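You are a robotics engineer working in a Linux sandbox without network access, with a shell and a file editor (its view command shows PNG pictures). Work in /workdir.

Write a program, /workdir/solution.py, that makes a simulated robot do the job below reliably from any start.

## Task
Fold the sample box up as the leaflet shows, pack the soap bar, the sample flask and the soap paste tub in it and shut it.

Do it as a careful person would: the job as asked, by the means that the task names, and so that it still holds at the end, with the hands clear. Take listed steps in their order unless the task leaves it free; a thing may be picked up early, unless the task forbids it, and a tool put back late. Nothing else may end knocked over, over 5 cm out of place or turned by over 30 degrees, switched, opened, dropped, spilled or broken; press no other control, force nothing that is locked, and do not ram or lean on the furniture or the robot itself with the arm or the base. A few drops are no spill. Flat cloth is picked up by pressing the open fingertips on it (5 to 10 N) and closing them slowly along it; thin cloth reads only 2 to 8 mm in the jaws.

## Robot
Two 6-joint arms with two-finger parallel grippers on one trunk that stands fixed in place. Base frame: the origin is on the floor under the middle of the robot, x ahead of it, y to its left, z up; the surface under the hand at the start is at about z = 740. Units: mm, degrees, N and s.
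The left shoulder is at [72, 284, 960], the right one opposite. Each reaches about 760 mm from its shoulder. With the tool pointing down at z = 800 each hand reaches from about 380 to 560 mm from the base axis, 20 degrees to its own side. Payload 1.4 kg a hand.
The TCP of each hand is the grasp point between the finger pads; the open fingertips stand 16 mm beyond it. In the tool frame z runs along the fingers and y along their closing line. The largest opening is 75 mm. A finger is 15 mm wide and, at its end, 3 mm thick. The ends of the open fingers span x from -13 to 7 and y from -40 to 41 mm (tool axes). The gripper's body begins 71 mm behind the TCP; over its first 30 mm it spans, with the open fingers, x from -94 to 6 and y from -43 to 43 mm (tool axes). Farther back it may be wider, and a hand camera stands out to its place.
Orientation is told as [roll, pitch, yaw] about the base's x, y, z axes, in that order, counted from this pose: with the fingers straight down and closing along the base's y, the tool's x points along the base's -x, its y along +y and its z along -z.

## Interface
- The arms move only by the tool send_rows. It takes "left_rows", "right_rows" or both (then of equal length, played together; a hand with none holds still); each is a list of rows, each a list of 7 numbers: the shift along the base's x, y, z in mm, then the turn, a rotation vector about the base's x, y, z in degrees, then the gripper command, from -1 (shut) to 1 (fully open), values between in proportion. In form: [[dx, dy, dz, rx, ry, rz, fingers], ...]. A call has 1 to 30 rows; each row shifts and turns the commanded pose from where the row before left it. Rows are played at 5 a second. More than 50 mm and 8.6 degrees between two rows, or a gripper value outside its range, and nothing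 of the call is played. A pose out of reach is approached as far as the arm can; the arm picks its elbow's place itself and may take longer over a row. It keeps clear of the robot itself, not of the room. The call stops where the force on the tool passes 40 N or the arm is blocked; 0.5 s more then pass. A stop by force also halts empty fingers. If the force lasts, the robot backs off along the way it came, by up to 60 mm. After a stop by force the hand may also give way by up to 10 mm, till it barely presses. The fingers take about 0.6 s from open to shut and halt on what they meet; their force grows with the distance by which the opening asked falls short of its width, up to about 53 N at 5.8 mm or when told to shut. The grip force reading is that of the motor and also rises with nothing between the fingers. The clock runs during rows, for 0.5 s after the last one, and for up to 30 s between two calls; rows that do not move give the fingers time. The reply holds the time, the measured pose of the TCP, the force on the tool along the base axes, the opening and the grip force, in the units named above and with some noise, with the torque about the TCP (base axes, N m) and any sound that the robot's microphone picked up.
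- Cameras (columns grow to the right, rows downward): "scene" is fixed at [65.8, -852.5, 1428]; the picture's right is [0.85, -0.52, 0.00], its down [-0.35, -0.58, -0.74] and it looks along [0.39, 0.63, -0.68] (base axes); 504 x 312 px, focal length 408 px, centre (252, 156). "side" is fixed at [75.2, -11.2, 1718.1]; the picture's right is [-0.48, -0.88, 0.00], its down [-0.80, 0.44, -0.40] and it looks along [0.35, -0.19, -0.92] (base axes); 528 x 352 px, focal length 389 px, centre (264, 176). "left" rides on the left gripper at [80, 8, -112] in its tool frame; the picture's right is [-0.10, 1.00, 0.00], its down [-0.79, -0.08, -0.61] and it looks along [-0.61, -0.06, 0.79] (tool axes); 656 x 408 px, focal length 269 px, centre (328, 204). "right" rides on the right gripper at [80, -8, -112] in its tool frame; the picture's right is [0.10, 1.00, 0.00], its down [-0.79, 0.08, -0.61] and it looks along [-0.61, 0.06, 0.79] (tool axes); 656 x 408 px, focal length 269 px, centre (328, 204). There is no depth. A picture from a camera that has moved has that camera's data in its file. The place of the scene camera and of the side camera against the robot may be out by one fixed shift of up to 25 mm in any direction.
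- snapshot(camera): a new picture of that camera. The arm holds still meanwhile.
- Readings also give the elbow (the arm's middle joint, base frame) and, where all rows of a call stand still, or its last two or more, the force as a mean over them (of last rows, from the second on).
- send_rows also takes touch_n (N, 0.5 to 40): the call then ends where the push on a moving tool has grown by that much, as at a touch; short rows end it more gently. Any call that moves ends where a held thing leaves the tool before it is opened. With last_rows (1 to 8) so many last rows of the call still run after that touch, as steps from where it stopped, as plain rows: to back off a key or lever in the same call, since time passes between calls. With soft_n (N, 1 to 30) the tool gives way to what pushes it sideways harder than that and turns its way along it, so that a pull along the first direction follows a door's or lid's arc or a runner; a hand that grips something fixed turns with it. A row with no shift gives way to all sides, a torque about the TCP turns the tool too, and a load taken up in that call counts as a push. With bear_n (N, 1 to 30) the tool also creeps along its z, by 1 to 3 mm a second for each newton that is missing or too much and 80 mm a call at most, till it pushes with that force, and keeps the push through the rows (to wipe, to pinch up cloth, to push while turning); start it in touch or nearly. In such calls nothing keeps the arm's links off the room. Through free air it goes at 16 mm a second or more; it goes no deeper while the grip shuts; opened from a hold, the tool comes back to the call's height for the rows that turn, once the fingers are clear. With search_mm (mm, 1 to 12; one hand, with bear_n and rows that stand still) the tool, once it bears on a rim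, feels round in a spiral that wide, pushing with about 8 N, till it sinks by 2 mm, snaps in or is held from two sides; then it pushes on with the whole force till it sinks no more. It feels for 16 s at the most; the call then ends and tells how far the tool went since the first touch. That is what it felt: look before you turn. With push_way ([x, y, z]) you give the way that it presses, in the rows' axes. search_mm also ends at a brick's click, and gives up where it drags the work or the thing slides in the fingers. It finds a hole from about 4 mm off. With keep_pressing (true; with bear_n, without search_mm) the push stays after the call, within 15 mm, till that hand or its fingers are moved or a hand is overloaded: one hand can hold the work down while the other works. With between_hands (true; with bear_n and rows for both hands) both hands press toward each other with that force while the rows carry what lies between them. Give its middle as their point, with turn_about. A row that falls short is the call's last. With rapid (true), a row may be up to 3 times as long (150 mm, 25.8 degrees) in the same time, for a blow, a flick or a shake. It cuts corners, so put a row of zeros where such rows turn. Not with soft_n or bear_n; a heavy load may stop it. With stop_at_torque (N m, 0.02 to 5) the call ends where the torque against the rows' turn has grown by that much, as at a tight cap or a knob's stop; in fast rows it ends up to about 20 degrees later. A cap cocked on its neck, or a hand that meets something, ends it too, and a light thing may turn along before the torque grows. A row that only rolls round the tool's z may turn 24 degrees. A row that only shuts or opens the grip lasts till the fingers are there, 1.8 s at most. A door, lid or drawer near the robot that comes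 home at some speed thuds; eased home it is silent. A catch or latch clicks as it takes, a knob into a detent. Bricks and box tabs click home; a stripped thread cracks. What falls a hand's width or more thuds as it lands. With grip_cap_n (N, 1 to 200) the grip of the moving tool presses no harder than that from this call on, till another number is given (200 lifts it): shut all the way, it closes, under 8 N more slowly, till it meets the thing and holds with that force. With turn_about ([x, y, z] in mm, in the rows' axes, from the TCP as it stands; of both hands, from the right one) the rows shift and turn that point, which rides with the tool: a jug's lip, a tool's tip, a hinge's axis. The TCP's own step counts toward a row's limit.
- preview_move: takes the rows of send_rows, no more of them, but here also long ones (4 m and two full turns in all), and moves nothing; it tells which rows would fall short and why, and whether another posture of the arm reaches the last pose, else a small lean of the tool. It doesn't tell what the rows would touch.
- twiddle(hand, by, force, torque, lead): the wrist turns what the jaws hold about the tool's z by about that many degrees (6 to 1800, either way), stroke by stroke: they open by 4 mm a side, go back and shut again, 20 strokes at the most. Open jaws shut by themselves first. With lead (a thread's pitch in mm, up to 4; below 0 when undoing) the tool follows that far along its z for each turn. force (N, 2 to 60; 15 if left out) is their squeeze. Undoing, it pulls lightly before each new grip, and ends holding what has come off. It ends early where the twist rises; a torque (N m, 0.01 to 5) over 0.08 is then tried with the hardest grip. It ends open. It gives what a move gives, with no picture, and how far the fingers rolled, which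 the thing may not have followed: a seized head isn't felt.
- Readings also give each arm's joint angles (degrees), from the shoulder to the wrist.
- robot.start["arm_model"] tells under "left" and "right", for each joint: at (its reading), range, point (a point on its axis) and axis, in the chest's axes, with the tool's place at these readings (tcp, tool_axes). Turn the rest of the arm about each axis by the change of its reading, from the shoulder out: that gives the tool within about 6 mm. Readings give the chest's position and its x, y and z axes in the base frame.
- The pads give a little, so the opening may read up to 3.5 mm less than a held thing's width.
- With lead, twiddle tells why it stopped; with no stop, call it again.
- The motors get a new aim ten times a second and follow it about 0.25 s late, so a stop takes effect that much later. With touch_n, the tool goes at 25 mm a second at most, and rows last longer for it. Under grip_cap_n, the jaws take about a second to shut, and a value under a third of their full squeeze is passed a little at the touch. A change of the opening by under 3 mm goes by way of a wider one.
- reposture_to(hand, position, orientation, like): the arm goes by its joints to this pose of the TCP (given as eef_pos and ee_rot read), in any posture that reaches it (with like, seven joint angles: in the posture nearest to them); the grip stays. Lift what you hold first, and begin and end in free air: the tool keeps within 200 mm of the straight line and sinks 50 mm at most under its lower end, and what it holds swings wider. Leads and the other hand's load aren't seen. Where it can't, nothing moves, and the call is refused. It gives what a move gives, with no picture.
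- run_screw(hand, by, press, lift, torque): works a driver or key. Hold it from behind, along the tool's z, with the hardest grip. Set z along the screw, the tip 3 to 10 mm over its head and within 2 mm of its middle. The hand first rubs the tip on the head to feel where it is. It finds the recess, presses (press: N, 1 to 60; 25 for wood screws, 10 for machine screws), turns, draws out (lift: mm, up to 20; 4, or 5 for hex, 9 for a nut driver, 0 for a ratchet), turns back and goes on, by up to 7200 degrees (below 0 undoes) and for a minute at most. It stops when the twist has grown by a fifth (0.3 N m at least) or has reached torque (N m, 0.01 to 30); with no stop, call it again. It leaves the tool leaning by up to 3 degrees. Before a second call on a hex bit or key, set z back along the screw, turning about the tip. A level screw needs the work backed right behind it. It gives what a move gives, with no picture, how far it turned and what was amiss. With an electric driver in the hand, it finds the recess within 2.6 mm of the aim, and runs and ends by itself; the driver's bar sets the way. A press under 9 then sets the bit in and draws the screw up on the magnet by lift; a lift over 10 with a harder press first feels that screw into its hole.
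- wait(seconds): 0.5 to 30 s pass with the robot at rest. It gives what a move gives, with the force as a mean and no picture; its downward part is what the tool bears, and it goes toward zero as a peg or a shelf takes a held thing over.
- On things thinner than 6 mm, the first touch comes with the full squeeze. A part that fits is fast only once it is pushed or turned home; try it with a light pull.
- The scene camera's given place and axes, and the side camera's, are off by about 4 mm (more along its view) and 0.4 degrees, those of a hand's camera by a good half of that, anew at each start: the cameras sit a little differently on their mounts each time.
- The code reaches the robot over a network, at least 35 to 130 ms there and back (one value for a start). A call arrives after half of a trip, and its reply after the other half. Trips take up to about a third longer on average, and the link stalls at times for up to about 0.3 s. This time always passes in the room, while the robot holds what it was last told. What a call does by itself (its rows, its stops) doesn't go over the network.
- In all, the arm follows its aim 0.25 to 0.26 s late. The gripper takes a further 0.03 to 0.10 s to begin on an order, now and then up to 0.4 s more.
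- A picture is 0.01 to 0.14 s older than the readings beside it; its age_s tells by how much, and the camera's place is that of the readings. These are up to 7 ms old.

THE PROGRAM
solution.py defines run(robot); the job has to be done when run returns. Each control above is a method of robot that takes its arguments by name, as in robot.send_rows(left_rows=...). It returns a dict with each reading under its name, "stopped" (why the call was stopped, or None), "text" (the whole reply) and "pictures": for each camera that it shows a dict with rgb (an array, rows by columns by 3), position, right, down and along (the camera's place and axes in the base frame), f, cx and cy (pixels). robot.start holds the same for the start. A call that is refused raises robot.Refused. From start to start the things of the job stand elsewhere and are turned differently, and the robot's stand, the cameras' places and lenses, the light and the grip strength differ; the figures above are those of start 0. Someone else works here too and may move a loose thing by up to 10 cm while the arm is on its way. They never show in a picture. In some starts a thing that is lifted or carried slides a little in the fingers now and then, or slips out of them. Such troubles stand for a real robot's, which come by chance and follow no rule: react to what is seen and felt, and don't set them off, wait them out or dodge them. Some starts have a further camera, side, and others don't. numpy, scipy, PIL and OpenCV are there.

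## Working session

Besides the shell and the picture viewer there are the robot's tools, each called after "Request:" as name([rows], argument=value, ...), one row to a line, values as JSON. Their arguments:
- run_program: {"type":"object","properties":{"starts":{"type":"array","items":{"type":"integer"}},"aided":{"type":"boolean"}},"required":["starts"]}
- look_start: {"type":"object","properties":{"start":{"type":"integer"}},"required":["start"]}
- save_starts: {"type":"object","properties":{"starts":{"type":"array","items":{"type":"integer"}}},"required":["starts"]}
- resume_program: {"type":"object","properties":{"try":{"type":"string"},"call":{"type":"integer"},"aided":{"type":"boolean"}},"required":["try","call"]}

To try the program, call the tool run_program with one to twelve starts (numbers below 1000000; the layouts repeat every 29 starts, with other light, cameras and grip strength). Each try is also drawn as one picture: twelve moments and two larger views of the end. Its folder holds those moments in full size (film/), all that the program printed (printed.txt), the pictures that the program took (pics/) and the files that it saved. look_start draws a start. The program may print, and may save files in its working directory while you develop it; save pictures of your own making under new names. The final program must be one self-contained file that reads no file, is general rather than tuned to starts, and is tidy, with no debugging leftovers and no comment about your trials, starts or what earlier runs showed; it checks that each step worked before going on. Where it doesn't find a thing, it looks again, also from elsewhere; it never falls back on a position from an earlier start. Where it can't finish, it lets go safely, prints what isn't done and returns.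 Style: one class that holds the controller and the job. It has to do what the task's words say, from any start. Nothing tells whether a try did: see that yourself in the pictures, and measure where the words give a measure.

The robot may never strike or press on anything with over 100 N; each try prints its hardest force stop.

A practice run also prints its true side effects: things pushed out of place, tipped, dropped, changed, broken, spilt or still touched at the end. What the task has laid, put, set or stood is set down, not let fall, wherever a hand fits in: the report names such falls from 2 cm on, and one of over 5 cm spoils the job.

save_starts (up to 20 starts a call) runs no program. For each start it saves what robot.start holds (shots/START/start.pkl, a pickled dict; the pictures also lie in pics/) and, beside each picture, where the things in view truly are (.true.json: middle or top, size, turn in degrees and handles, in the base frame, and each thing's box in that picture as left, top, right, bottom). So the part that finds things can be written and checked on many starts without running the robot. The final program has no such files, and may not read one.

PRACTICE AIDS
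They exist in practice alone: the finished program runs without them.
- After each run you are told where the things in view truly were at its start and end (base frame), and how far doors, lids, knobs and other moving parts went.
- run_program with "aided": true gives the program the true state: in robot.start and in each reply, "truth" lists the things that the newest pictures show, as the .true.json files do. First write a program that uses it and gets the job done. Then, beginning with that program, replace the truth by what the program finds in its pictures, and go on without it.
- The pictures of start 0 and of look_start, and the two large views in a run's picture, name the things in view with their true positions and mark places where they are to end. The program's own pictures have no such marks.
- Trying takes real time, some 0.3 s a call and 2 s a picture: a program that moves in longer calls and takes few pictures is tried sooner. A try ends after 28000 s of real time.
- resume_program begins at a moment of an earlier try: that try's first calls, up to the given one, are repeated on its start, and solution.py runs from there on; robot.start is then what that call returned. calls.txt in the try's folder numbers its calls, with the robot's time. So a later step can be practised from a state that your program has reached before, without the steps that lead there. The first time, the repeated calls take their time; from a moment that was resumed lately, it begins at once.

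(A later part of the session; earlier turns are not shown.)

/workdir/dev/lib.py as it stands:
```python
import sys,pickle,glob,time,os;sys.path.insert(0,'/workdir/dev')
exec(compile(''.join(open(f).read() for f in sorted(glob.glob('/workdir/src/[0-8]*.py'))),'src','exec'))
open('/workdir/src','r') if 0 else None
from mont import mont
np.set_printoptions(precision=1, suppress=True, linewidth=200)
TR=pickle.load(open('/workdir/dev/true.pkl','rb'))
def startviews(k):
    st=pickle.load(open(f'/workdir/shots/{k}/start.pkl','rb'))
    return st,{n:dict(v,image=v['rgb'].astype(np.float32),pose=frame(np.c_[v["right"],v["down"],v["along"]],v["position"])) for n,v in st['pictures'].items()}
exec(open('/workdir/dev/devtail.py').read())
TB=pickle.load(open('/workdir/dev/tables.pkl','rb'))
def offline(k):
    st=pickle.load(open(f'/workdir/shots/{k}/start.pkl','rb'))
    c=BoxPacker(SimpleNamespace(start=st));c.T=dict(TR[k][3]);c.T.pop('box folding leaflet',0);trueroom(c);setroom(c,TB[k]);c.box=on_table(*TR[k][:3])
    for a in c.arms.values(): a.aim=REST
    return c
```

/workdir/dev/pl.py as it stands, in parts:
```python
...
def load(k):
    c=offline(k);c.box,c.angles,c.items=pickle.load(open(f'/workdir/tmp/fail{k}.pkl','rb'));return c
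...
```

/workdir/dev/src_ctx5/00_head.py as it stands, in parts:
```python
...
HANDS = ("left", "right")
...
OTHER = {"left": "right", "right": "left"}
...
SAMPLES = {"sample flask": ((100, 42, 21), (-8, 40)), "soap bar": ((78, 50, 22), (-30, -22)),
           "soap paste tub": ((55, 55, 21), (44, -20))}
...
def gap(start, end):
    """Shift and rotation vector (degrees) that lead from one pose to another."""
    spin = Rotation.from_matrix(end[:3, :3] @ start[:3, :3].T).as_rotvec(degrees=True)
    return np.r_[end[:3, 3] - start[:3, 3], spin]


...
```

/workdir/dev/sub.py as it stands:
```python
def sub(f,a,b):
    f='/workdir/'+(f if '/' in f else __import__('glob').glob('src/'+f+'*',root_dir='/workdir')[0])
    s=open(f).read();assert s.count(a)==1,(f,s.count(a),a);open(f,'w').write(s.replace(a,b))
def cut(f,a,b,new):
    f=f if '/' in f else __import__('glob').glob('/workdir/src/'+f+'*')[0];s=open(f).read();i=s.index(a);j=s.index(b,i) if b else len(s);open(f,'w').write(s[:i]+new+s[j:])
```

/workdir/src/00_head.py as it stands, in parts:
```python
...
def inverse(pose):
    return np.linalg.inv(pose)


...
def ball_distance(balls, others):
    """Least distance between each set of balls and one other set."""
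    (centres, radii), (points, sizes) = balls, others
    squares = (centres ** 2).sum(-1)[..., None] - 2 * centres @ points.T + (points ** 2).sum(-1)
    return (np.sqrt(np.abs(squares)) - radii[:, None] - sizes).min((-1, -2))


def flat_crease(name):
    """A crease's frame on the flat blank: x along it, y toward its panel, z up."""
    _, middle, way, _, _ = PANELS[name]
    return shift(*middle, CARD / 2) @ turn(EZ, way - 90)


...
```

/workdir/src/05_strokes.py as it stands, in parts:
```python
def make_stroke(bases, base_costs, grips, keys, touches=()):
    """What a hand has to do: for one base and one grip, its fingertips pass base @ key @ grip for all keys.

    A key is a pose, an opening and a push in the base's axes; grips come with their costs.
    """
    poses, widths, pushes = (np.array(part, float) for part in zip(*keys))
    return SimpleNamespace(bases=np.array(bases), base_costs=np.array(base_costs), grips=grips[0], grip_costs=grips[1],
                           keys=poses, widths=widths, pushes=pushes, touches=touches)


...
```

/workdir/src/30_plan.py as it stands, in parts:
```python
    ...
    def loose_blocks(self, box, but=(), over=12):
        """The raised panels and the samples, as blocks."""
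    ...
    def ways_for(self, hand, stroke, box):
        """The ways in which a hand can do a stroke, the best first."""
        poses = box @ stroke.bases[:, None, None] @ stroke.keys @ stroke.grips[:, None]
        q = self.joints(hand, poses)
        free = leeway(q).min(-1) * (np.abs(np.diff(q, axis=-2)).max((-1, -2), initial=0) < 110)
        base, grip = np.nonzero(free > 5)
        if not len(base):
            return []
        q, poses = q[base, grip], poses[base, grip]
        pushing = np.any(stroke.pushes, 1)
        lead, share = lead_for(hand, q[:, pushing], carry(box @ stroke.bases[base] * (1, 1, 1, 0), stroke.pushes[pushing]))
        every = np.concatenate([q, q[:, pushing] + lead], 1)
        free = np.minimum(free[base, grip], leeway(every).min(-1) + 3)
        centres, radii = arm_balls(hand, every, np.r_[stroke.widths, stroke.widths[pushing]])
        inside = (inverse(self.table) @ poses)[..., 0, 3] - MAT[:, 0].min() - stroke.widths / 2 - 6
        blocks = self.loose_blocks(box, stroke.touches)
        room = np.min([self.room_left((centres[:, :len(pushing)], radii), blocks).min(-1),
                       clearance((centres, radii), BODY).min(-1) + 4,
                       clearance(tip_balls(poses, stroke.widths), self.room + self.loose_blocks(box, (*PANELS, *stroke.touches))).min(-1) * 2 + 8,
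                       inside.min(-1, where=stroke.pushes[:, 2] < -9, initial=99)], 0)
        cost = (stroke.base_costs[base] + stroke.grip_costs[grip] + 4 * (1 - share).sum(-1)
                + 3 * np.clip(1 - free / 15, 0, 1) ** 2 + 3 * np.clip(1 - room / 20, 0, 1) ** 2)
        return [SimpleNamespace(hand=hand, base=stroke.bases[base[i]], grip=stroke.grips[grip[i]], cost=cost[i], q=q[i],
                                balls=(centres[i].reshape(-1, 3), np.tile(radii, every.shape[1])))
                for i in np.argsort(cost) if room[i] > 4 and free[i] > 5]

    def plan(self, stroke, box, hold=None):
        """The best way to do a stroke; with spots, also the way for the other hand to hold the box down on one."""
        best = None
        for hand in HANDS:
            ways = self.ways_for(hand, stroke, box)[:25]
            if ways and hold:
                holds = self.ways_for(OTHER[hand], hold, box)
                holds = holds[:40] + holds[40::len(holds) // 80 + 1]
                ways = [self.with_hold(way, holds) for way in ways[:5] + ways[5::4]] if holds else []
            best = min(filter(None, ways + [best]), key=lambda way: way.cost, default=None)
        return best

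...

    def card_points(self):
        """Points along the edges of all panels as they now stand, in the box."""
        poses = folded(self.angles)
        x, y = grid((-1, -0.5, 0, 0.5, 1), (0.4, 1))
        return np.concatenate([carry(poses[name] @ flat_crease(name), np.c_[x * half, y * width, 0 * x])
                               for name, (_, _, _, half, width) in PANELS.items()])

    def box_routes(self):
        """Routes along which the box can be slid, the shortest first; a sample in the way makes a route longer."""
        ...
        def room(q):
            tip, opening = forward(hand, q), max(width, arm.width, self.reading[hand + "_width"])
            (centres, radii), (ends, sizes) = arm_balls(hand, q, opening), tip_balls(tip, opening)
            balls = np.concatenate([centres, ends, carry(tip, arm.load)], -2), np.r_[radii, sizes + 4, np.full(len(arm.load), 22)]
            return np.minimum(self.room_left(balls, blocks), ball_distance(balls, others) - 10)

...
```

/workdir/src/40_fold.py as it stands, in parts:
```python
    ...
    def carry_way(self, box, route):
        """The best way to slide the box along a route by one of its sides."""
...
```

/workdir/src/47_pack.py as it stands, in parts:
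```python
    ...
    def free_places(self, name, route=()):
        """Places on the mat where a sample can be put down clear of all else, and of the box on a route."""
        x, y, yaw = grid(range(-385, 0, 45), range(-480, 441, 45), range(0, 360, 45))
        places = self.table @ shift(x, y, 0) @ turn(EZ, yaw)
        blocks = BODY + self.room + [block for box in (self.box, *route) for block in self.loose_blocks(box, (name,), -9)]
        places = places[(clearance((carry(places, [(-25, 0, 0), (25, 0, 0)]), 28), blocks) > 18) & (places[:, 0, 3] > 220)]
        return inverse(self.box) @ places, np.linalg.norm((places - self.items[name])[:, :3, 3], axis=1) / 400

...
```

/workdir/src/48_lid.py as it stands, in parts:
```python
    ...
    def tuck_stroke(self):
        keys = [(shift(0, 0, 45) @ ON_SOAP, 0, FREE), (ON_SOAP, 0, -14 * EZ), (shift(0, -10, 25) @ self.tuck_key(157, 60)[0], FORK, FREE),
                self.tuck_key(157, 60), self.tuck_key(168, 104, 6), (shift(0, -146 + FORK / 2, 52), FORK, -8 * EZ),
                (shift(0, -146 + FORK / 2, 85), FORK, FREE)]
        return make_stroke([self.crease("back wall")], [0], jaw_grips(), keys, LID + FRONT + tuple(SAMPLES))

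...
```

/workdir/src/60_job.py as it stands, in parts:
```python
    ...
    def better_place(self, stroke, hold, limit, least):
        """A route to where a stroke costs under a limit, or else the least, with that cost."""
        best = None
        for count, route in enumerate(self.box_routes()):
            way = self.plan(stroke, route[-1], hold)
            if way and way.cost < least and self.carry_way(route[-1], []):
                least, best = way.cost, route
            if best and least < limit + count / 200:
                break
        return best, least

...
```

```bash
cd /workdir; cat > tmp/e.py <<'E'
exec(open('dev/sub.py').read())
sub('05',', touches=()):',', touches=(), alone=0):');sub('05','touches=touches)','touches=touches, shared=np.arange(len(keys)) < len(keys) - alone)')
sub('05','grips come with their costs.\n','grips come with their costs.\n    At the last keys, as many as alone says, the other hand is no longer in the way.\n')
sub('30','balls=(centres[i].reshape(-1, 3), np.tile(radii, every.shape[1])))','balls=(centres[i, shared].reshape(-1, 3), np.tile(radii, shared.sum())))')
sub('30','        return [SimpleNamespace(hand','        shared = np.r_[stroke.shared, stroke.shared[pushing]]\n        return [SimpleNamespace(hand')
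sub('48','tuple(SAMPLES))','tuple(SAMPLES), 2)')
E
python3 tmp/e.py; cat > tmp/a.py <<'E'
exec(open('/workdir/dev/pl.py').read())
for k,t in ((7,(-215,-90,0)),(15,(-315,-60,10))):
    c=load(k);T=lambda b:gap(np.eye(4),inverse(c.table)@b)[[0,1,5]].round()
    r=[r for r in c.box_routes() if (T(r[-1])==t).all()][0];print(T(c.box),[(T(b),(lambda w:w and (w.hand,round(w.cost,1)))(c.carry_way(b,[]))) for b in [c.box]+r])
E
python3 tmp/a.py; python3 dev/pl.py 7 15 12 2; grep "^2 " tmp/flow.txt
```

```text
[-215.  -90.    0.] [(array([-215.,  -90.,    0.]), ('right', np.float64(0.0))), (array([-215.,  -90.,    0.]), ('right', np.float64(0.0)))]
[-315.  -60.   10.] [(array([-315.,  -60.,   10.]), ('right', np.float64(0.0))), (array([-315.,  -60.,   10.]), ('right', np.float64(0.0)))]
2 (90) 58s | Rs l1.2 | Ls >(-275,0,0) l1.2 | Lfe | Lfe | Rfe | Rfe | Lbe >(-255,-60,10) l1.7 | Lbe >(-275,-90,10) l1.1 | Rbe >(-315,-60,-10) l1.7 | Rbe >(-295,-90,-10) l1.3 | crease_front l2.4 | fold_front >(-335,-120,60) l3.2 | Lw >(-215,-120,90) l2.0 | Lw l2.0 | Rw l0.2 >(-235,-180,70) l3.2 | Rw l3.2 | flap l0.6 >(-195,-270,50) l1.2 | fold_back >(-335,-180,70) l4.1 | ask l0.4 | bar l0.8 | tub l2.2 | shut_box FAIL no arm can get at it
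```

View /workdir/tmp/m.png

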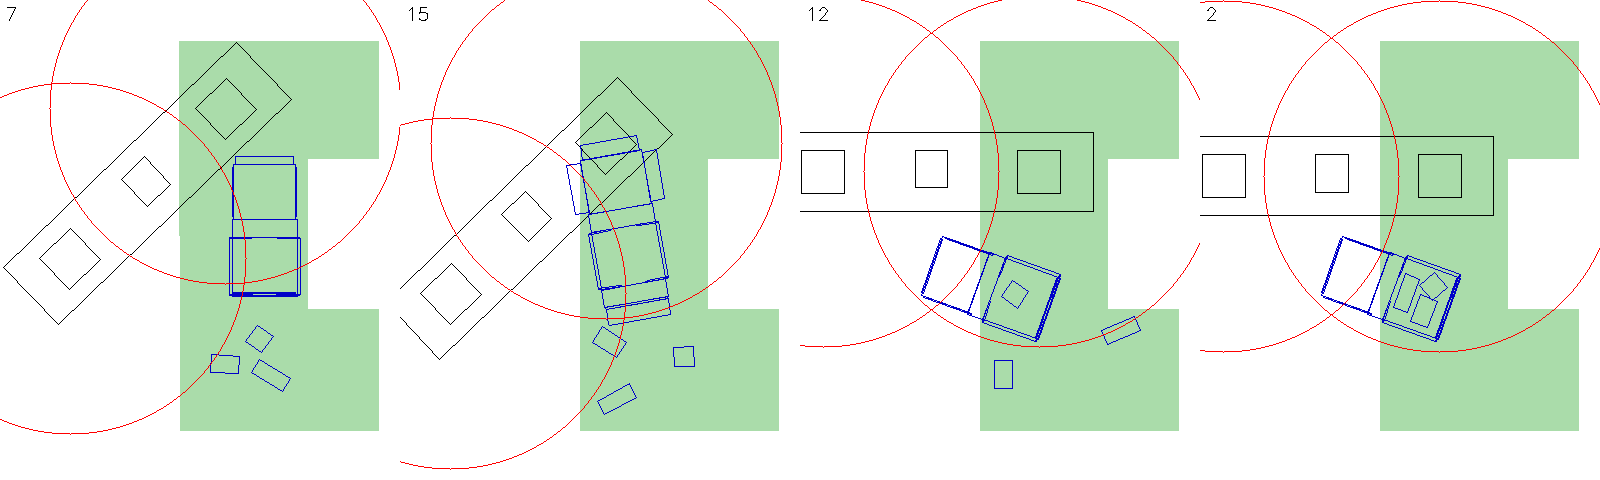

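```bash
cd /workdir; cat > tmp/e.py <<'E'
exec(open('dev/sub.py').read())
cut('30','    def plan(','    def card_points','''    def plan(self, stroke, box, second=None, under=99):
        """The best way to do a stroke; with a second stroke, the other hand's way to do that is its hold."""
        best = None
        for hand in HANDS:
            ways = [way for way in self.ways_for(hand, stroke, box) if way.cost < under]
            if ways and not second:
                best, under = ways[0], ways[0].cost
            holds = self.ways_for(OTHER[hand], second, box) if ways and second else []
            for way in ways[:4] + ways[4:40:4]:
                for first in range(0, len(holds), 30):
                    some = holds[first:first + 30]
                    if way.cost + some[0].cost >= under:
                        break
                    apart = ball_distance((np.array([hold.balls[0] for hold in some]), some[0].balls[1]), way.balls)
                    costs = way.cost + np.array([hold.cost for hold in some]) + tightness(apart - 22, 40)
                    if costs.min() < under:
                        under = costs.min()
                        best = SimpleNamespace(**{**vars(way), "cost": under, "hold": some[costs.argmin()]})
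        return best

''')
sub('30','3 * np.clip(1 - free / 15, 0, 1) ** 2 + 3 * np.clip(1 - room / 20, 0, 1) ** 2)','tightness(free - 2, 13) + tightness(room - 1, 19))')
sub('30','if room[i] > 4 and free[i] > 5]','if cost[i] < 99]');sub('30','np.nonzero(free > 5)','np.nonzero(free > 2)')
sub('30','balls=(centres[i, shared].reshape(-1, 3), np.tile(radii, shared.sum())))','balls=(large[i], sizes))')
sub('30','stroke.shared[pushing]]\n','stroke.shared[pushing]]\n        large = centres[:, shared][:, :, radii > 7].reshape(len(q), -1, 3).astype(np.float32)\n        sizes = np.tile(radii[radii > 7], shared.sum()).astype(np.float32)\n')
sub('00','def flat_crease(','''def tightness(spare, ample):
    """What it costs to have less room to spare than is ample."""
    return 4 * np.clip(1 - spare / ample, 0, 1) ** 3 + 99 * (spare < 0)


def flat_crease(''')
sub('60','''            way = self.plan(stroke, route[-1], hold)
            if way and way.cost < least and''','''            way = self.plan(stroke, route[-1], hold, least)
            if way and''')
sub('47','''self.loose_blocks(box, (name,), -9)]
''','''self.loose_blocks(box, (name,), -9)]
        blocks.append((self.box, (-90, -80, 0), (90, 80, 50)))
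''')
E
python3 tmp/e.py; dev/fs
```

```text
0 ok(2 11s) 1 ok(5 22s) 2 ok(11 44s) 
 3 (0) 11s 4 0) l2.5 | Lw l2.5 | Rw l1.1 | Rw l1.1 | flap l0.4 | fold_back l2.3 | ask l1.6 | bar l0.8 | tub r2.8 | shut_box >(-375,-30,-10) l4.0
4 ok(3 18s) 5 ok(3 15s) 6 ok(5 22s) 
 7 (46) 17s 6 150,20) l0.4 | Rw l0.4 | flap >(-255,-150,-10) l1.3 | fold_back >(-215,-90,0) r3.5 | ask r2.2 | bar r0.7 | tub r1.0 | shut_box l2.4
8 ok(6 35s) 
 9 (45) 16s 3 | flap >(-315,-150,-20) l1.4 | fold_back >(-275,-150,0) r3.5 | ask r6.4 | ask r1.0 | bar r0.7 | tub r4.4 | tub r0.9 | shut_box l2.4

 10 (0) 8s 2  Lw >(-255,-30,10) l2.2 | Lw l2.2 | Rw l1.1 | Rw l1.1 | flap l0.4 | fold_back l2.0 | ask r2.8 | bar l0.6 | tub l2.7 | shut_box l2.4

 11 (46) 14s 3  flap >(-275,-120,-10) l1.1 | fold_back >(-315,-60,-20) l3.4 | ask l5.3 | ask l0.2 | bar r3.7 | bar r0.8 | tub r1.3 | shut_box l1.9
12 ok(10 41s) 
 13 (46) 29s 5  | flap >(-315,-150,-20) l1.2 | fold_back >(-235,-90,0) r3.8 | ask r0.2 | bar l3.1 | bar r0.6 | tub r3.8 | tub r0.9 | shut_box l2.4
14 ok(4 15s) 15 ok(7 20s) 16 ok(6 21s) 
 17 (2) 9s 2  | Lw >(-295,30,0) l2.7 | Lw l2.7 | Rw l1.2 | Rw l1.2 | flap l0.3 | fold_back l1.5 | ask r3.0 | bar l0.7 | tub l1.0 | shut_box l3.3

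 18 (44) 17s 5 .3 | Rw l0.3 | flap >(-215,-120,10) l1.7 | fold_back >(-275,-90,0) r3.7 | ask r1.7 | bar r0.7 | tub r2.1 | tub r0.9 | shut_box l2.3

 19 (45) 13s 3 ,-10) l3.2 | Lw l3.2 | Rw l0.3 | Rw l0.3 | flap >(-295,-90,-10) l1.2 | fold_back >(-315,-90,0) r3.7 | ask FAIL no arm can get at it
20 ok(4 15s) 21 ok(5 13s) 22 ok(6 15s) 23 ok(9 32s) 24 ok(6 30s) 
 25 (48) 39s 6  Rw l0.4 | Rw l0.4 | flap >(-195,-240,20) r1.1 | fold_back >(-255,-90,0) l4.3 | ask r0.9 | bar r0.7 | tub FAIL no arm can get at it

 26 (90) 51s 8 ) r2.5 | Rw r2.5 | flap l1.2 >(-255,-60,140) l4.5 | fold_back l2.9 | ask l1.2 | bar l1.4 | tub l0.8 | shut_box >(-255,-60,130) r3.6
27 ok(8 46s) 
 28 (45) 14s 4 | Rw l0.3 | Rw l0.3 | flap >(-335,-180,-20) l1.1 | fold_back >(-335,-120,-20) l3.1 | ask r2.6 | bar l2.1 | tub l0.8 | shut_box l1.8
```

```bash
cd /workdir; ls; wc -l src/*.py dev/*.py; cat src/00_head.py
```

```text
dev
pics
runs
shots
solution.py
src
start0
tmp
   300 src/00_head.py
    68 src/03_vision.py
    84 src/05_strokes.py
     3 src/08_class.py
   156 src/10_motion.py
   187 src/20_calib.py
    25 src/25_track.py
   125 src/30_plan.py
   200 src/40_fold.py
    60 src/45_front.py
    93 src/47_pack.py
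    98 src/48_lid.py
   149 src/60_job.py
     9 dev/a1.py
    33 dev/a2.py
    25 dev/a3.py
    36 dev/a4.py
    23 dev/a5.py
    16 dev/a6.py
    23 dev/a7.py
    13 dev/a8.py
    21 dev/a9.py
    19 dev/blk.py
    13 dev/build.py
   103 dev/devtail.py
    25 dev/dry.py
    14 dev/e1.py
    27 dev/e10.py
    13 dev/e11.py
    24 dev/e2.py
    19 dev/e3.py
    20 dev/e4.py
    17 dev/e5.py
    24 dev/e6.py
    42 dev/e7.py
    32 dev/e8.py
    29 dev/e9.py
    12 dev/f0.py
     8 dev/f1.py
    29 dev/f2.py
    16 dev/f3.py
    14 dev/f4.py
    22 dev/f5.py
    15 dev/f6.py
     8 dev/f7.py
    20 dev/fing.py
    38 dev/fing2.py
    70 dev/fit0.py
    38 dev/flow.py
    18 dev/fr.py
    21 dev/g1.py
    13 dev/g2.py
    12 dev/g3.py
    27 dev/geo0.py
     5 dev/h1.py
    16 dev/h2.py
     6 dev/h3.py
     8 dev/h4.py
     5 dev/h5.py
    14 dev/h6.py
     9 dev/h7.py
     5 dev/h8.py
    40 dev/kin.py
    19 dev/kin0.py
    20 dev/lay.py
    16 dev/lib.py
    62 dev/lib0.py
    17 dev/mont.py
     6 dev/mv.py
    24 dev/pl.py
    15 dev/s1.py
    21 dev/s2.py
    12 dev/s3.py
     7 dev/s4.py
    12 dev/s5.py
    17 dev/s6.py
     5 dev/sub.py
    12 dev/v.py
    13 dev/z.py
  2935 total
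"""Folds the sample box, packs the three soap samples in it and shuts it."""
from types import SimpleNamespace

import cv2
import numpy as np
from scipy.optimize import least_squares
from scipy.sparse.csgraph import dijkstra
from scipy.spatial import cKDTree
from scipy.spatial.transform import Rotation

HANDS = ("left", "right")
SIGN = {"left": 1, "right": -1}
OTHER = {"left": "right", "right": "left"}
EX, EY, EZ = np.eye(3)
DOWN = np.diag([-1.0, 1.0, -1.0, 1.0])
TABLE = 740.0
CARD = 2.8
TIP = 16.0
HOLD = 20.0
PRESS = 23.0
BITE = 14.0
FORK = 46.0
SPANS = {"wall top": 58.0}
LONGEST_LEAD = 125.0
FREE = np.zeros(3)
STIFFNESS = np.array([80.0, 80, 80, 10, 10, 10])
FRICTION = np.array([0.43, 0.66, 0.88, 0.97, 0.78, 0.75])
LOAD_FRICTION = np.array([0, 0.073, 0, 0, 0, 0])
SAG = np.array([0, 0.025, 0.02, 0, 1.1, 0])
JOINT_RANGE = np.array([[-148, 173], [-88, 118], [2, 175], [-88, 88], [2, 178], [-118, 118]], float)
LINKS = ((20, 0, 0), (0, 0, 264), (245, 0, 60), (74, 0, 0), (0, 0, 0), (166.3 + TIP, 0, -44))
BODY = [(np.eye(4), (-50, -450, 790), (170, 450, 870)), (np.eye(4), (0, -45, 0), (105, 45, 1800)),
        (np.eye(4), (0, 240, 860), (120, 360, 1010)), (np.eye(4), (0, -360, 860), (120, -240, 1010))]
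REST = np.array([-10.0, -12, 95, 80, 90, 0])
FINGER_BALLS = np.array([(-6, 12, -66, 13), (-45, 12, -68, 12), (-84, 12, -78, 12), (-2, 6, -38, 8), (-17, 5, -36, 7),
                         (-33, 5, -45, 7), (-22, 2, -26, 4), (-62, 8, -70, 10)], float)
HAND_BALLS = np.array([(x, y, -89, 14) for x in (-11, -47, -83) for y in (-32, 0, 32)]
                      + [(-44, 0, z, 30) for z in (-120, -150, -182)] + [(30, 0, -137, 12), (84, 0, -134, 22)], float)
ARM_BALLS = {1: np.array([(0, 0, z, 42) for z in (140, 200, 264)], float),
             2: np.array([(x, 0, 60, 36) for x in (60, 110, 155, 200, 245)], float),
             3: np.array([(74, 0, 72, 40), (35, 0, 25, 32)], float)}

CELL, MAP = 7, 170
# The free part of the mat, from the middle of the leaflet; x points to the wall behind it.
MAT = np.array([(100, -545), (100, -210), (-96, -210), (-96, 210), (100, 210), (100, 535), (-450, 535), (-450, -545)], float)
# Each panel: its parent, the middle of its crease, the way it lies from there, its half length and its width.
PANELS = {
    "left side": ("floor", (-91.5, 0), 180, 78.2, 49), "right side": ("floor", (91.5, 0), 0, 78.2, 49),
    "left front ear": ("left side", (-115.8, -78.2), -90, 22.7, 58.8),
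    "right front ear": ("right side", (115.8, -78.2), -90, 22.7, 58.8),
    "left back ear": ("left side", (-115.8, 78.2), 90, 22.7, 55.3),
    "right back ear": ("right side", (115.8, 78.2), 90, 22.7, 55.3),
    "front wall": ("floor", (0, -81.5), -90, 90.5, 49.1), "wall top": ("front wall", (0, -130.6), -90, 87, 6.8),
    "inner wall": ("wall top", (0, -137.4), -90, 87, 45.8), "back wall": ("floor", (0, 81.5), 90, 90.5, 49),
    "lid": ("back wall", (0, 130.5), 90, 87, 152.9), "lid flap": ("lid", (0, 283.4), 90, 80, 40.1),
    "left lid wing": ("lid", (-87, 207), 180, 69, 39), "right lid wing": ("lid", (87, 207), 0, 69, 39)}
SIDES, EARS, WINGS = (tuple(name for name in PANELS if kind in name) for kind in ("side", "ear", "wing"))
FRONT = ("front wall", "wall top", "inner wall", "left front ear", "right front ear")
LID = ("back wall", "lid", "lid flap", "left lid wing", "right lid wing")
# Each sample: its size, the places across the box that it may take, and its place along the box.
SAMPLES = {"sample flask": ((100, 42, 21), (-18, 0, 18), 44), "soap bar": ((78, 50, 22), (-30, 30), -18),
           "soap paste tub": ((55, 55, 21), (-44, 44), -20)}
# Half of the flat blank's outline, from the middle of its floor; the lid lies toward +y.
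OUTLINE = np.array([
    (0, -183.2), (32.5, -183.2), (34.5, -186.2), (66.5, -186.2), (68.5, -183.2), (87, -183.2), (87, -138),
    (np.nan, np.nan), (93, -137), (129, -137), (138.5, -115), (138.5, -78.2), (140.5, -78.2), (140.5, 78.2),
    (138.5, 78.2), (138.5, 109), (128.7, 133.5), (93, 133.5), (np.nan, np.nan), (93.9, 137.9), (101.5, 142.7),
    (109, 150.7), (115, 159.3), (120.5, 169.5), (126, 183), (126, 261.4), (87, 276), (np.nan, np.nan),
    (80.4, 283.4), (71, 323.5), (0, 323.5)])
# Silhouette of one open finger as its hand's camera sees it, from the TCP in tool axes.
FINGER = np.array([
    (6, 61.4, -59.2), (6, 61.5, -51.7), (6, 52.1, -28.9), (6, 44.7, -11.2), (6, 40.1, 15), (6, 37.5, 15.6),
    (-5.2, 37.5, 16), (-19.1, 37.5, 0.2), (-35.7, 37.5, -25.2)])


def unit(v):
    v = np.asarray(v, float)
    return v / np.maximum(np.linalg.norm(v, axis=-1, keepdims=True), 1e-9)


def turn(axis, degrees):
    """Pose, or poses, turned about a unit axis through the origin."""
    x, y, z = axis
    cross = np.array([[0, -z, y, 0], [z, 0, -x, 0], [-y, x, 0, 0], [0, 0, 0, 0]])
    angle = np.radians(np.asarray(degrees, float))[..., None, None]
    return np.eye(4) + np.sin(angle) * cross + (1 - np.cos(angle)) * (cross @ cross)


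def frame(rotation=np.eye(3), origin=(0, 0, 0)):
    pose = np.eye(4)
    pose[:3, :3], pose[:3, 3] = rotation[:3, :3], origin
    return pose


def shift(x, y, z):
    pose = np.tile(np.eye(4), np.broadcast(x, y, z).shape + (1, 1))
    pose[..., 0, 3], pose[..., 1, 3], pose[..., 2, 3] = x, y, z
    return pose


def grid(*ranges):
    """All combinations of the ranges' values, as one flat array for each range."""
    return [part.ravel().astype(float) for part in np.meshgrid(*ranges, indexing="ij")]


ON_SOAP = shift(-22, -106, 23.5) @ turn(EX, 33)


def inverse(pose):
    return np.linalg.inv(pose)


def carry(pose, points):
    """A point or a row of points, taken along by a pose or by each of many poses."""
    points = np.asarray(points, float)
    origin = pose[..., :3, 3] if points.ndim == 1 else pose[..., None, :3, 3]
    return points @ np.swapaxes(pose[..., :3, :3], -1, -2) + origin


def gap(start, end):
    """Shift and rotation vector (degrees) that lead from one pose to another."""
    spin = Rotation.from_matrix(end[:3, :3] @ start[:3, :3].T).as_rotvec(degrees=True)
    return np.r_[end[:3, 3] - start[:3, 3], spin]


def nudge(pose, step):
    """The pose after a shift and a turn about its own origin."""
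    angle = np.linalg.norm(step[3:])
    return frame(turn(unit(step[3:]), angle) @ pose, pose[:3, 3] + step[:3])


def on_table(x, y, yaw):
    return shift(x, y, TABLE) @ turn(EZ, yaw)


def joint_axes(hand):
    return -SIGN[hand] * EZ, EY, EY, EY, SIGN[hand] * EZ, -SIGN[hand] * EX


def links(hand, q):
    """Poses of an arm's six links, each from its joint, and last that of the fingertips."""
    pose, poses = shift(60, 300 * SIGN[hand], 960), []
    for axis, angle, link in zip(joint_axes(hand), np.moveaxis(q - (0, 0, 90, 0, 90, 0), -1, 0), LINKS):
        poses.append(pose @ turn(axis, angle))
        pose = poses[-1] @ shift(*link)
    return poses + [pose @ turn(EY, 90)]


def forward(hand, q):
    return links(hand, q)[-1]


def joints_for(hand, pose):
    """Joint angles for fingertip poses; out of reach, the elbow comes out under its range."""
    side = SIGN[hand]
    x, y, z = np.moveaxis(carry(pose, (-44, 0, -166.3 - TIP)) - (60, 300 * side, 960), -1, 0)
    yaw = np.arctan2(y, x)
    local = turn(EZ, -np.degrees(yaw)) @ pose
    pitch = (np.arctan2(-local[..., 2, 2], local[..., 0, 2]) + np.pi / 2) % (2 * np.pi) - np.pi / 2
    swing = np.arcsin(np.clip(local[..., 1, 2], -1, 1))
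    out, up = np.hypot(x, y) - 20 - 74 * np.cos(pitch), z + 74 * np.sin(pitch)
    upper, fore = 264.0, np.hypot(245, 60)
    cosine = (out ** 2 + up ** 2 - upper ** 2 - fore ** 2) / (2 * upper * fore)
    bend = np.arccos(np.clip(cosine, -1, 1)) - np.arccosh(np.maximum(cosine, 1))
    shoulder = np.arctan2(out, up) - np.arctan2(fore * np.sin(bend), upper + fore * np.cos(bend))
    elbow = bend + np.arctan2(60, 245)
    rest = turn(EZ, -np.degrees(swing)) @ turn(EY, -np.degrees(pitch)) @ local
    return np.degrees(np.stack([-side * yaw, shoulder, elbow, pitch - shoulder - elbow + np.pi / 2,
                                np.pi / 2 + side * swing, -side * np.arctan2(rest[..., 2, 1], rest[..., 1, 1])], -1))


def leeway(q):
    """Degrees left to the nearest joint limit or to the stretched elbow."""
    return np.minimum(np.minimum(q - JOINT_RANGE[:, 0], JOINT_RANGE[:, 1] - q).min(-1), (q[..., 2] - 24) / 2)


def joint_torque(hand, poses, point, force):
    """Torque in N m on each joint from a force at a point."""
    return np.stack([(np.cross(pose[..., :3, :3] @ axis, point - pose[..., :3, 3]) * force).sum(-1)
                     for pose, axis in zip(poses, joint_axes(hand))], -1) / 1000


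def lead_for(hand, q, force, at=0):
    """How far the command has to lead the joints to push with a force, and the share of it that they are given."""
    poses = links(hand, q)
    lead = np.degrees(joint_torque(hand, poses, carry(poses[6], at * EY), force) / STIFFNESS)
    share = LONGEST_LEAD / np.maximum(np.linalg.norm(carry(forward(hand, q + lead) - poses[6], -TIP * EZ), axis=-1), LONGEST_LEAD)
    return lead * share[..., None], share


def weight_torque(hand, q):
    """Rough torque of the arm's own weight on each joint."""
    poses = links(hand, q)
    points = np.array(poses)[:, :3, 3]
    centres = (points[1] + points[2]) / 2, (points[2] + points[3]) / 2, points[4], points[4] + 70 * poses[6][:3, 2]
    return sum(joint_torque(hand, poses, centre, -weight * EZ) * (np.arange(6) <= link)
               for link, centre, weight in zip((1, 2, 3, 4), centres, (13.7, 9.8, 7.8, 6.9)))


def hand_balls(tip, width):
    """Balls (centre, radius) that cover a gripper and its camera, but for the ends of the fingers."""
    fingers = [carry(tip @ shift(0, side * width / 2, 0), FINGER_BALLS[:, :3] * (1, side, 1)) for side in (1, -1)]
    return (np.concatenate(fingers + [carry(tip, HAND_BALLS[:, :3])], -2),
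            np.r_[FINGER_BALLS[:, 3], FINGER_BALLS[:, 3], HAND_BALLS[:, 3]])


def tip_balls(tip, width):
    """Balls that cover the ends of the fingers."""
    ends = [carry(tip @ shift(0, side * (width / 2 + 1), 0), [(2, 0, -4), (-5, 0, -6), (2, 0, -16), (-14, 0, -16)]) for side in (1, -1)]
    return np.concatenate(ends, -2), np.full(8, 4)


def arm_balls(hand, q, width):
    poses = links(hand, q)
    parts = [hand_balls(poses[6], width)] + [(carry(poses[link], balls[:, :3]), balls[:, 3]) for link, balls in ARM_BALLS.items()]
    return np.concatenate([centres for centres, _ in parts], -2), np.concatenate([radii for _, radii in parts])


def block_distance(points, block):
    """Distance of points from a block, given as its pose with its lowest and highest corner."""
    pose, low, high = block
    local = (points - pose[:3, 3]) @ pose[:3, :3]
    beyond = np.maximum(low - local, local - high)
    return np.linalg.norm(np.maximum(beyond, 0), axis=-1) + np.minimum(beyond.max(-1), 0)


def sample_block(name, pose):
    return pose, *np.outer((-0.5, 0.5), SAMPLES[name][0])


def clearance(balls, blocks):
    """Least distance between a set of balls, or each of many sets, and some blocks."""
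    centres, radii = balls
    return np.min([(block_distance(centres, block) - radii).min(-1) for block in blocks], 0, initial=999)


def ball_distance(balls, others):
    """Least distance between each set of balls and one other set."""
    (centres, radii), (points, sizes) = balls, others
    squares = (centres ** 2).sum(-1)[..., None] - 2 * centres @ points.T + (points ** 2).sum(-1)
    return (np.sqrt(np.abs(squares)) - radii[:, None] - sizes).min((-1, -2))


def tightness(spare, ample):
    """What it costs to have less room to spare than is ample."""
    return 4 * np.clip(1 - spare / ample, 0, 1) ** 3 + 99 * (spare < 0)


def flat_crease(name):
    """A crease's frame on the flat blank: x along it, y toward its panel, z up."""
    _, middle, way, _, _ = PANELS[name]
    return shift(*middle, CARD / 2) @ turn(EZ, way - 90)


def rest_angle(bend):
    """The angle to which a crease springs back after it was bent so far."""
    return 0.6 * bend - 1


def folded(angles):
    """For each panel, the pose that takes it from the flat blank to where the folds put it."""
    poses = {"floor": np.eye(4)}
    for name, (parent, *_) in PANELS.items():
        poses[name] = poses[parent] @ flat_crease(name) @ turn(EX, angles[name]) @ inverse(flat_crease(name))
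    return poses


def project(view, camera, points):
    """Pixels of points as a camera at the given pose sees them."""
    local = (points - camera[:3, 3]) @ camera[:3, :3]
    return local[..., :2] / np.maximum(local[..., 2:], 1) * view["f"] + (view["cx"] - 0.5, view["cy"] - 0.5)


def unproject(view, camera, pixels, height):
    """Points at a height that the pixels show."""
    flat = (np.asarray(pixels, float) - (view["cx"] - 0.5, view["cy"] - 0.5)) / view["f"]
    rays = flat @ camera[:3, :2].T + camera[:3, 2]
    return camera[:3, 3] + rays * (height - camera[2, 3]) / np.minimum(rays[..., 2:], -1e-3)


def sample(image, pixels, outside=np.nan):
    grid = np.asarray(pixels, np.float32).reshape(-1, pixels.shape[-2], 2)
    values = cv2.remap(image, grid, None, cv2.INTER_LINEAR, borderValue=(outside,) * 3)
    return values.reshape(pixels.shape[:-1] + image.shape[2:])


def outline_points(spacing):
    """Points along the flat blank's upper edge, with their outward normals."""
    points, normals = [], []
    for a, b in zip(OUTLINE, OUTLINE[1:]):
        length = np.linalg.norm(b - a)
        if length > 6:
            way, count = (b - a) / length, max(1, int(length / spacing))
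            for along in (np.arange(count) + 0.5) / count * (length - 2) + 1:
                points.append((*(a + along * way), CARD))
                normals.append((way[1], -way[0], 0))
    mirror = np.array([-1, 1, 1])
    return np.r_[points, points * mirror], np.r_[normals, normals * mirror]
```

```bash
cd /workdir; cat src/03_vision.py src/05_strokes.py src/08_class.py
```

```text
def greenness(image):
    shade = np.log(image + 4)
    return shade[..., 1] - (shade[..., 0] + shade[..., 2]) / 2


def is_mat(image):
    red, green, blue = np.moveaxis(image, -1, 0)
    return (greenness(image) > 0.115) & (green > 1.04 * red) & (green > blue) & (green > 35)


def is_card(image):
    return (np.abs(greenness(image)) < 0.08) & (image.min(-1) > 95) & (image.max(-1) < 1.5 * image.min(-1))


def plan_view(views, test):
    """Map of the table's plane, in cells round the robot, of how often the views pass a colour test there."""
    cells = np.moveaxis(np.mgrid[-MAP:MAP + 1, -MAP:MAP + 1], 0, -1) * CELL
    points = np.dstack([cells, np.full(cells.shape[:2], TABLE)])
    return np.sum([sample(test(cv2.GaussianBlur(view["image"], (0, 0), 1)).astype(np.float32),
                          project(view, view["pose"], points), 0) for view in views], 0)


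def stencil(corners, yaw):
    """Signed distance (mm, above zero inside) from a turned polygon, in the cells of a plan view."""
    reach = int(np.linalg.norm(corners, axis=1).max() / CELL) + 8
    mask = np.zeros((2 * reach + 1,) * 2, np.uint8)
    spots = (corners @ turn(EZ, yaw)[:2, :2].T / CELL + reach)[:, ::-1]
    cv2.fillPoly(mask, [np.int32(spots * 16)], 1, shift=4)
    return (cv2.distanceTransform(mask, cv2.DIST_L2, 3) - cv2.distanceTransform(1 - mask, cv2.DIST_L2, 3)) * CELL


def best_place(score, yaws):
    """The place (x, y, yaw) where a score map, made for each yaw, is highest."""
    peaks = [(cv2.minMaxLoc(score(yaw)), yaw) for yaw in yaws]
    (_, _, _, (column, line)), yaw = max(peaks, key=lambda peak: peak[0][1])
    return np.array([(line - MAP) * CELL, (column - MAP) * CELL, yaw], float)


def correlate(plan, kernel):
    return cv2.filter2D(plan.astype(np.float32), -1, kernel.astype(np.float32), borderType=cv2.BORDER_CONSTANT)


def find_table(views):
    """Place of the mat, given as that of the leaflet which stands on it."""
    mat = np.minimum(plan_view(views, is_mat), 1)

    def score(yaw):
        depth = stencil(MAT, yaw)
        return correlate(mat, (depth > 0) * (1 + np.clip(1.2 - depth / 30, 0, 1)))

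    return best_place(score, best_place(score, range(-120, 121, 4))[2] + np.arange(-3, 3.1))


def find_blank(views, table):
    """Rough place of the flat blank."""
    mat, card = plan_view(views, is_mat), plan_view(views, is_card)
    half = OUTLINE[~np.isnan(OUTLINE[:, 0])]
    x, y = grid(*[np.arange(-MAP, MAP + 1) * CELL] * 2)
    free = block_distance(np.c_[x, y, x * 0 + TABLE], (table, (-460, -400, -1), (-180, 400, 1))).reshape(mat.shape) < 0

    def score(yaw):
        depth = stencil(np.r_[half, half[::-1] * (-1, 1)], yaw)
        rim = np.clip(1.2 - np.abs(depth) / 30, 0, 1)
        return free * (correlate(mat, np.where(depth > 0, -1, rim)) + correlate(card, np.where(depth > 0, 0.1 + rim, -rim) / 2))

    return best_place(score, best_place(score, range(-180, 180, 6))[2] + np.arange(-4, 4.1))


def make_stroke(bases, base_costs, grips, keys, touches=(), alone=0):
    """What a hand has to do: for one base and one grip, its fingertips pass base @ key @ grip for all keys.

    A key is a pose, an opening and a push in the base's axes; grips come with their costs.
    At the last keys, as many as alone says, the other hand is no longer in the way.
    """
    poses, widths, pushes = (np.array(part, float) for part in zip(*keys))
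    return SimpleNamespace(bases=np.array(bases), base_costs=np.array(base_costs), grips=grips[0], grip_costs=grips[1],
                           keys=poses, widths=widths, pushes=pushes, touches=touches, shared=np.arange(len(keys)) < len(keys) - alone)


def jaw_grips(pitches=range(-40, 41, 10)):
    """Hands that point down and close along y, pitched about that line."""
    pitch, flip = grid(pitches, (0, 180))
    return shift(0, 0, 5.5 * np.abs(np.sin(np.radians(pitch)))) @ turn(EY, pitch) @ turn(EZ, flip) @ DOWN, (pitch / 30) ** 2


def sample_grips(size, askew):
    """Jaws across a sample, from the middle of its underside; askew, also off its middle and off its axes."""
    spare = (size[0] - size[1]) / 2.5
    yaws = range(0, 180, 15) if not spare else (-30, -15, 0, 15, 30) if askew else (0,)
    x, yaw, roll, pitch, flip = grid(np.unique((-spare * askew, 0, spare * askew)), yaws, (-10, 0, 10), range(-50, 51, 10), (0, 180))
    grips = shift(x, 0, 12 + 0.55 * np.abs(roll)) @ turn(EZ, yaw) @ turn(EX, roll) @ turn(EY, pitch) @ turn(EZ, flip) @ DOWN
    return grips @ shift(0, 0, 7), (pitch / 45) ** 2 + (roll / 9) ** 2 + (x / 20) ** 2 + (yaw / 20) ** 2 * (spare > 0)


def stick_grips(leans, yaws=range(0, 360, 45)):
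    """Shut hands that point down or lean in any direction."""
    lean, way, yaw = grid(leans, range(0, 360, 30), yaws)
    keep = (lean > 0) | (way == 0)
    return (turn(EZ, way) @ turn(EY, lean) @ turn(EZ, yaw - way) @ DOWN)[keep], (lean[keep] / 40) ** 2


def tip_corner(pose, direction):
    """The corner of the shut fingertips that stands out farthest in a direction."""
    return pose[..., :3, 3] + (pose[..., :3, :3] * (np.clip(5 * (direction @ pose[..., :3, :3]), -1, 1) * (5.5, 3, 0))[..., None, :]).sum(-1)


def on_corner(grips):
    return shift(*-tip_corner(grips, -EZ).T) @ grips


def floor_hold():
    """Pressing the shut fingertips on the floor of the box."""
    x, y = grid((-45, 0, 45), (0, 35))
    grips, costs = stick_grips((0, 20, 40, 55), range(0, 360, 60))
    return make_stroke(shift(x, y, CARD), (x / 100) ** 2, (on_corner(grips), costs), [(np.eye(4), 0, -HOLD * EZ)])


def lift_pose(tilt, width, height=0):
    """Jaws across a panel, tilted about the fingertip that stands in its crease."""
    return shift(0, 0, height) @ turn(EX, tilt) @ shift(0, width / 2, 0)


def ajar_width(angle):
    """The opening at which upright jaws hold a panel at an angle."""
    return 2 + BITE / np.tan(np.radians(np.clip(angle, 15, 90)))


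def pinch_pose(length, width):
    """Upright jaws that hold a panel between a pad on its edge and a fingertip on its face."""
    angle = np.arctan2(BITE, max(width - 2, 0))
    return shift(0, length * np.cos(angle) + (CARD - max(width, CARD)) / 2, max(1, length * np.sin(angle) - BITE))


def view_stroke(target, distances, width=75):
    """Holding the hand's camera on a point of the box."""
    grips, _ = stick_grips((0, 20, 40), range(0, 360, 30))
    distances = np.array(distances, float)
    grips = grips[:, None] @ shift(0.42 * distances - 80, 0, 128 - 0.91 * distances)
    grips = grips.reshape(-1, 4, 4)
    costs = 5 * (1 + grips[:, 2, :3] @ (-0.42, 0, 0.91))
    high = grips[:, 2, 3] + target[2] - width / 2 * np.abs(grips[:, 2, 1]) > 45
    return make_stroke([shift(*target)], [0], (grips[high], costs[high]), [(np.eye(4), width, FREE)])


def furniture(table, margin):
    """The leaflet, two walls and the things on the next table, as blocks."""
    board = table @ shift(-96, 0, 0) @ turn(EY, 36)
    blocks = [(board, (0, -212, 0), (20, 212, 330)), (board, (0, -170, 0), (200, 170, 330)), (table, (100, -999, -700), (999, 999, 999)),
              (table, (-999, 535, -700), (999, 999, 999)), (table, (-380, -999, -700), (999, -565, 170))]
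    return [(pose, np.subtract(low, margin), np.add(high, margin)) for pose, low, high in blocks]


class BoxPacker:
    """The controller of both arms and the job that they do."""
```

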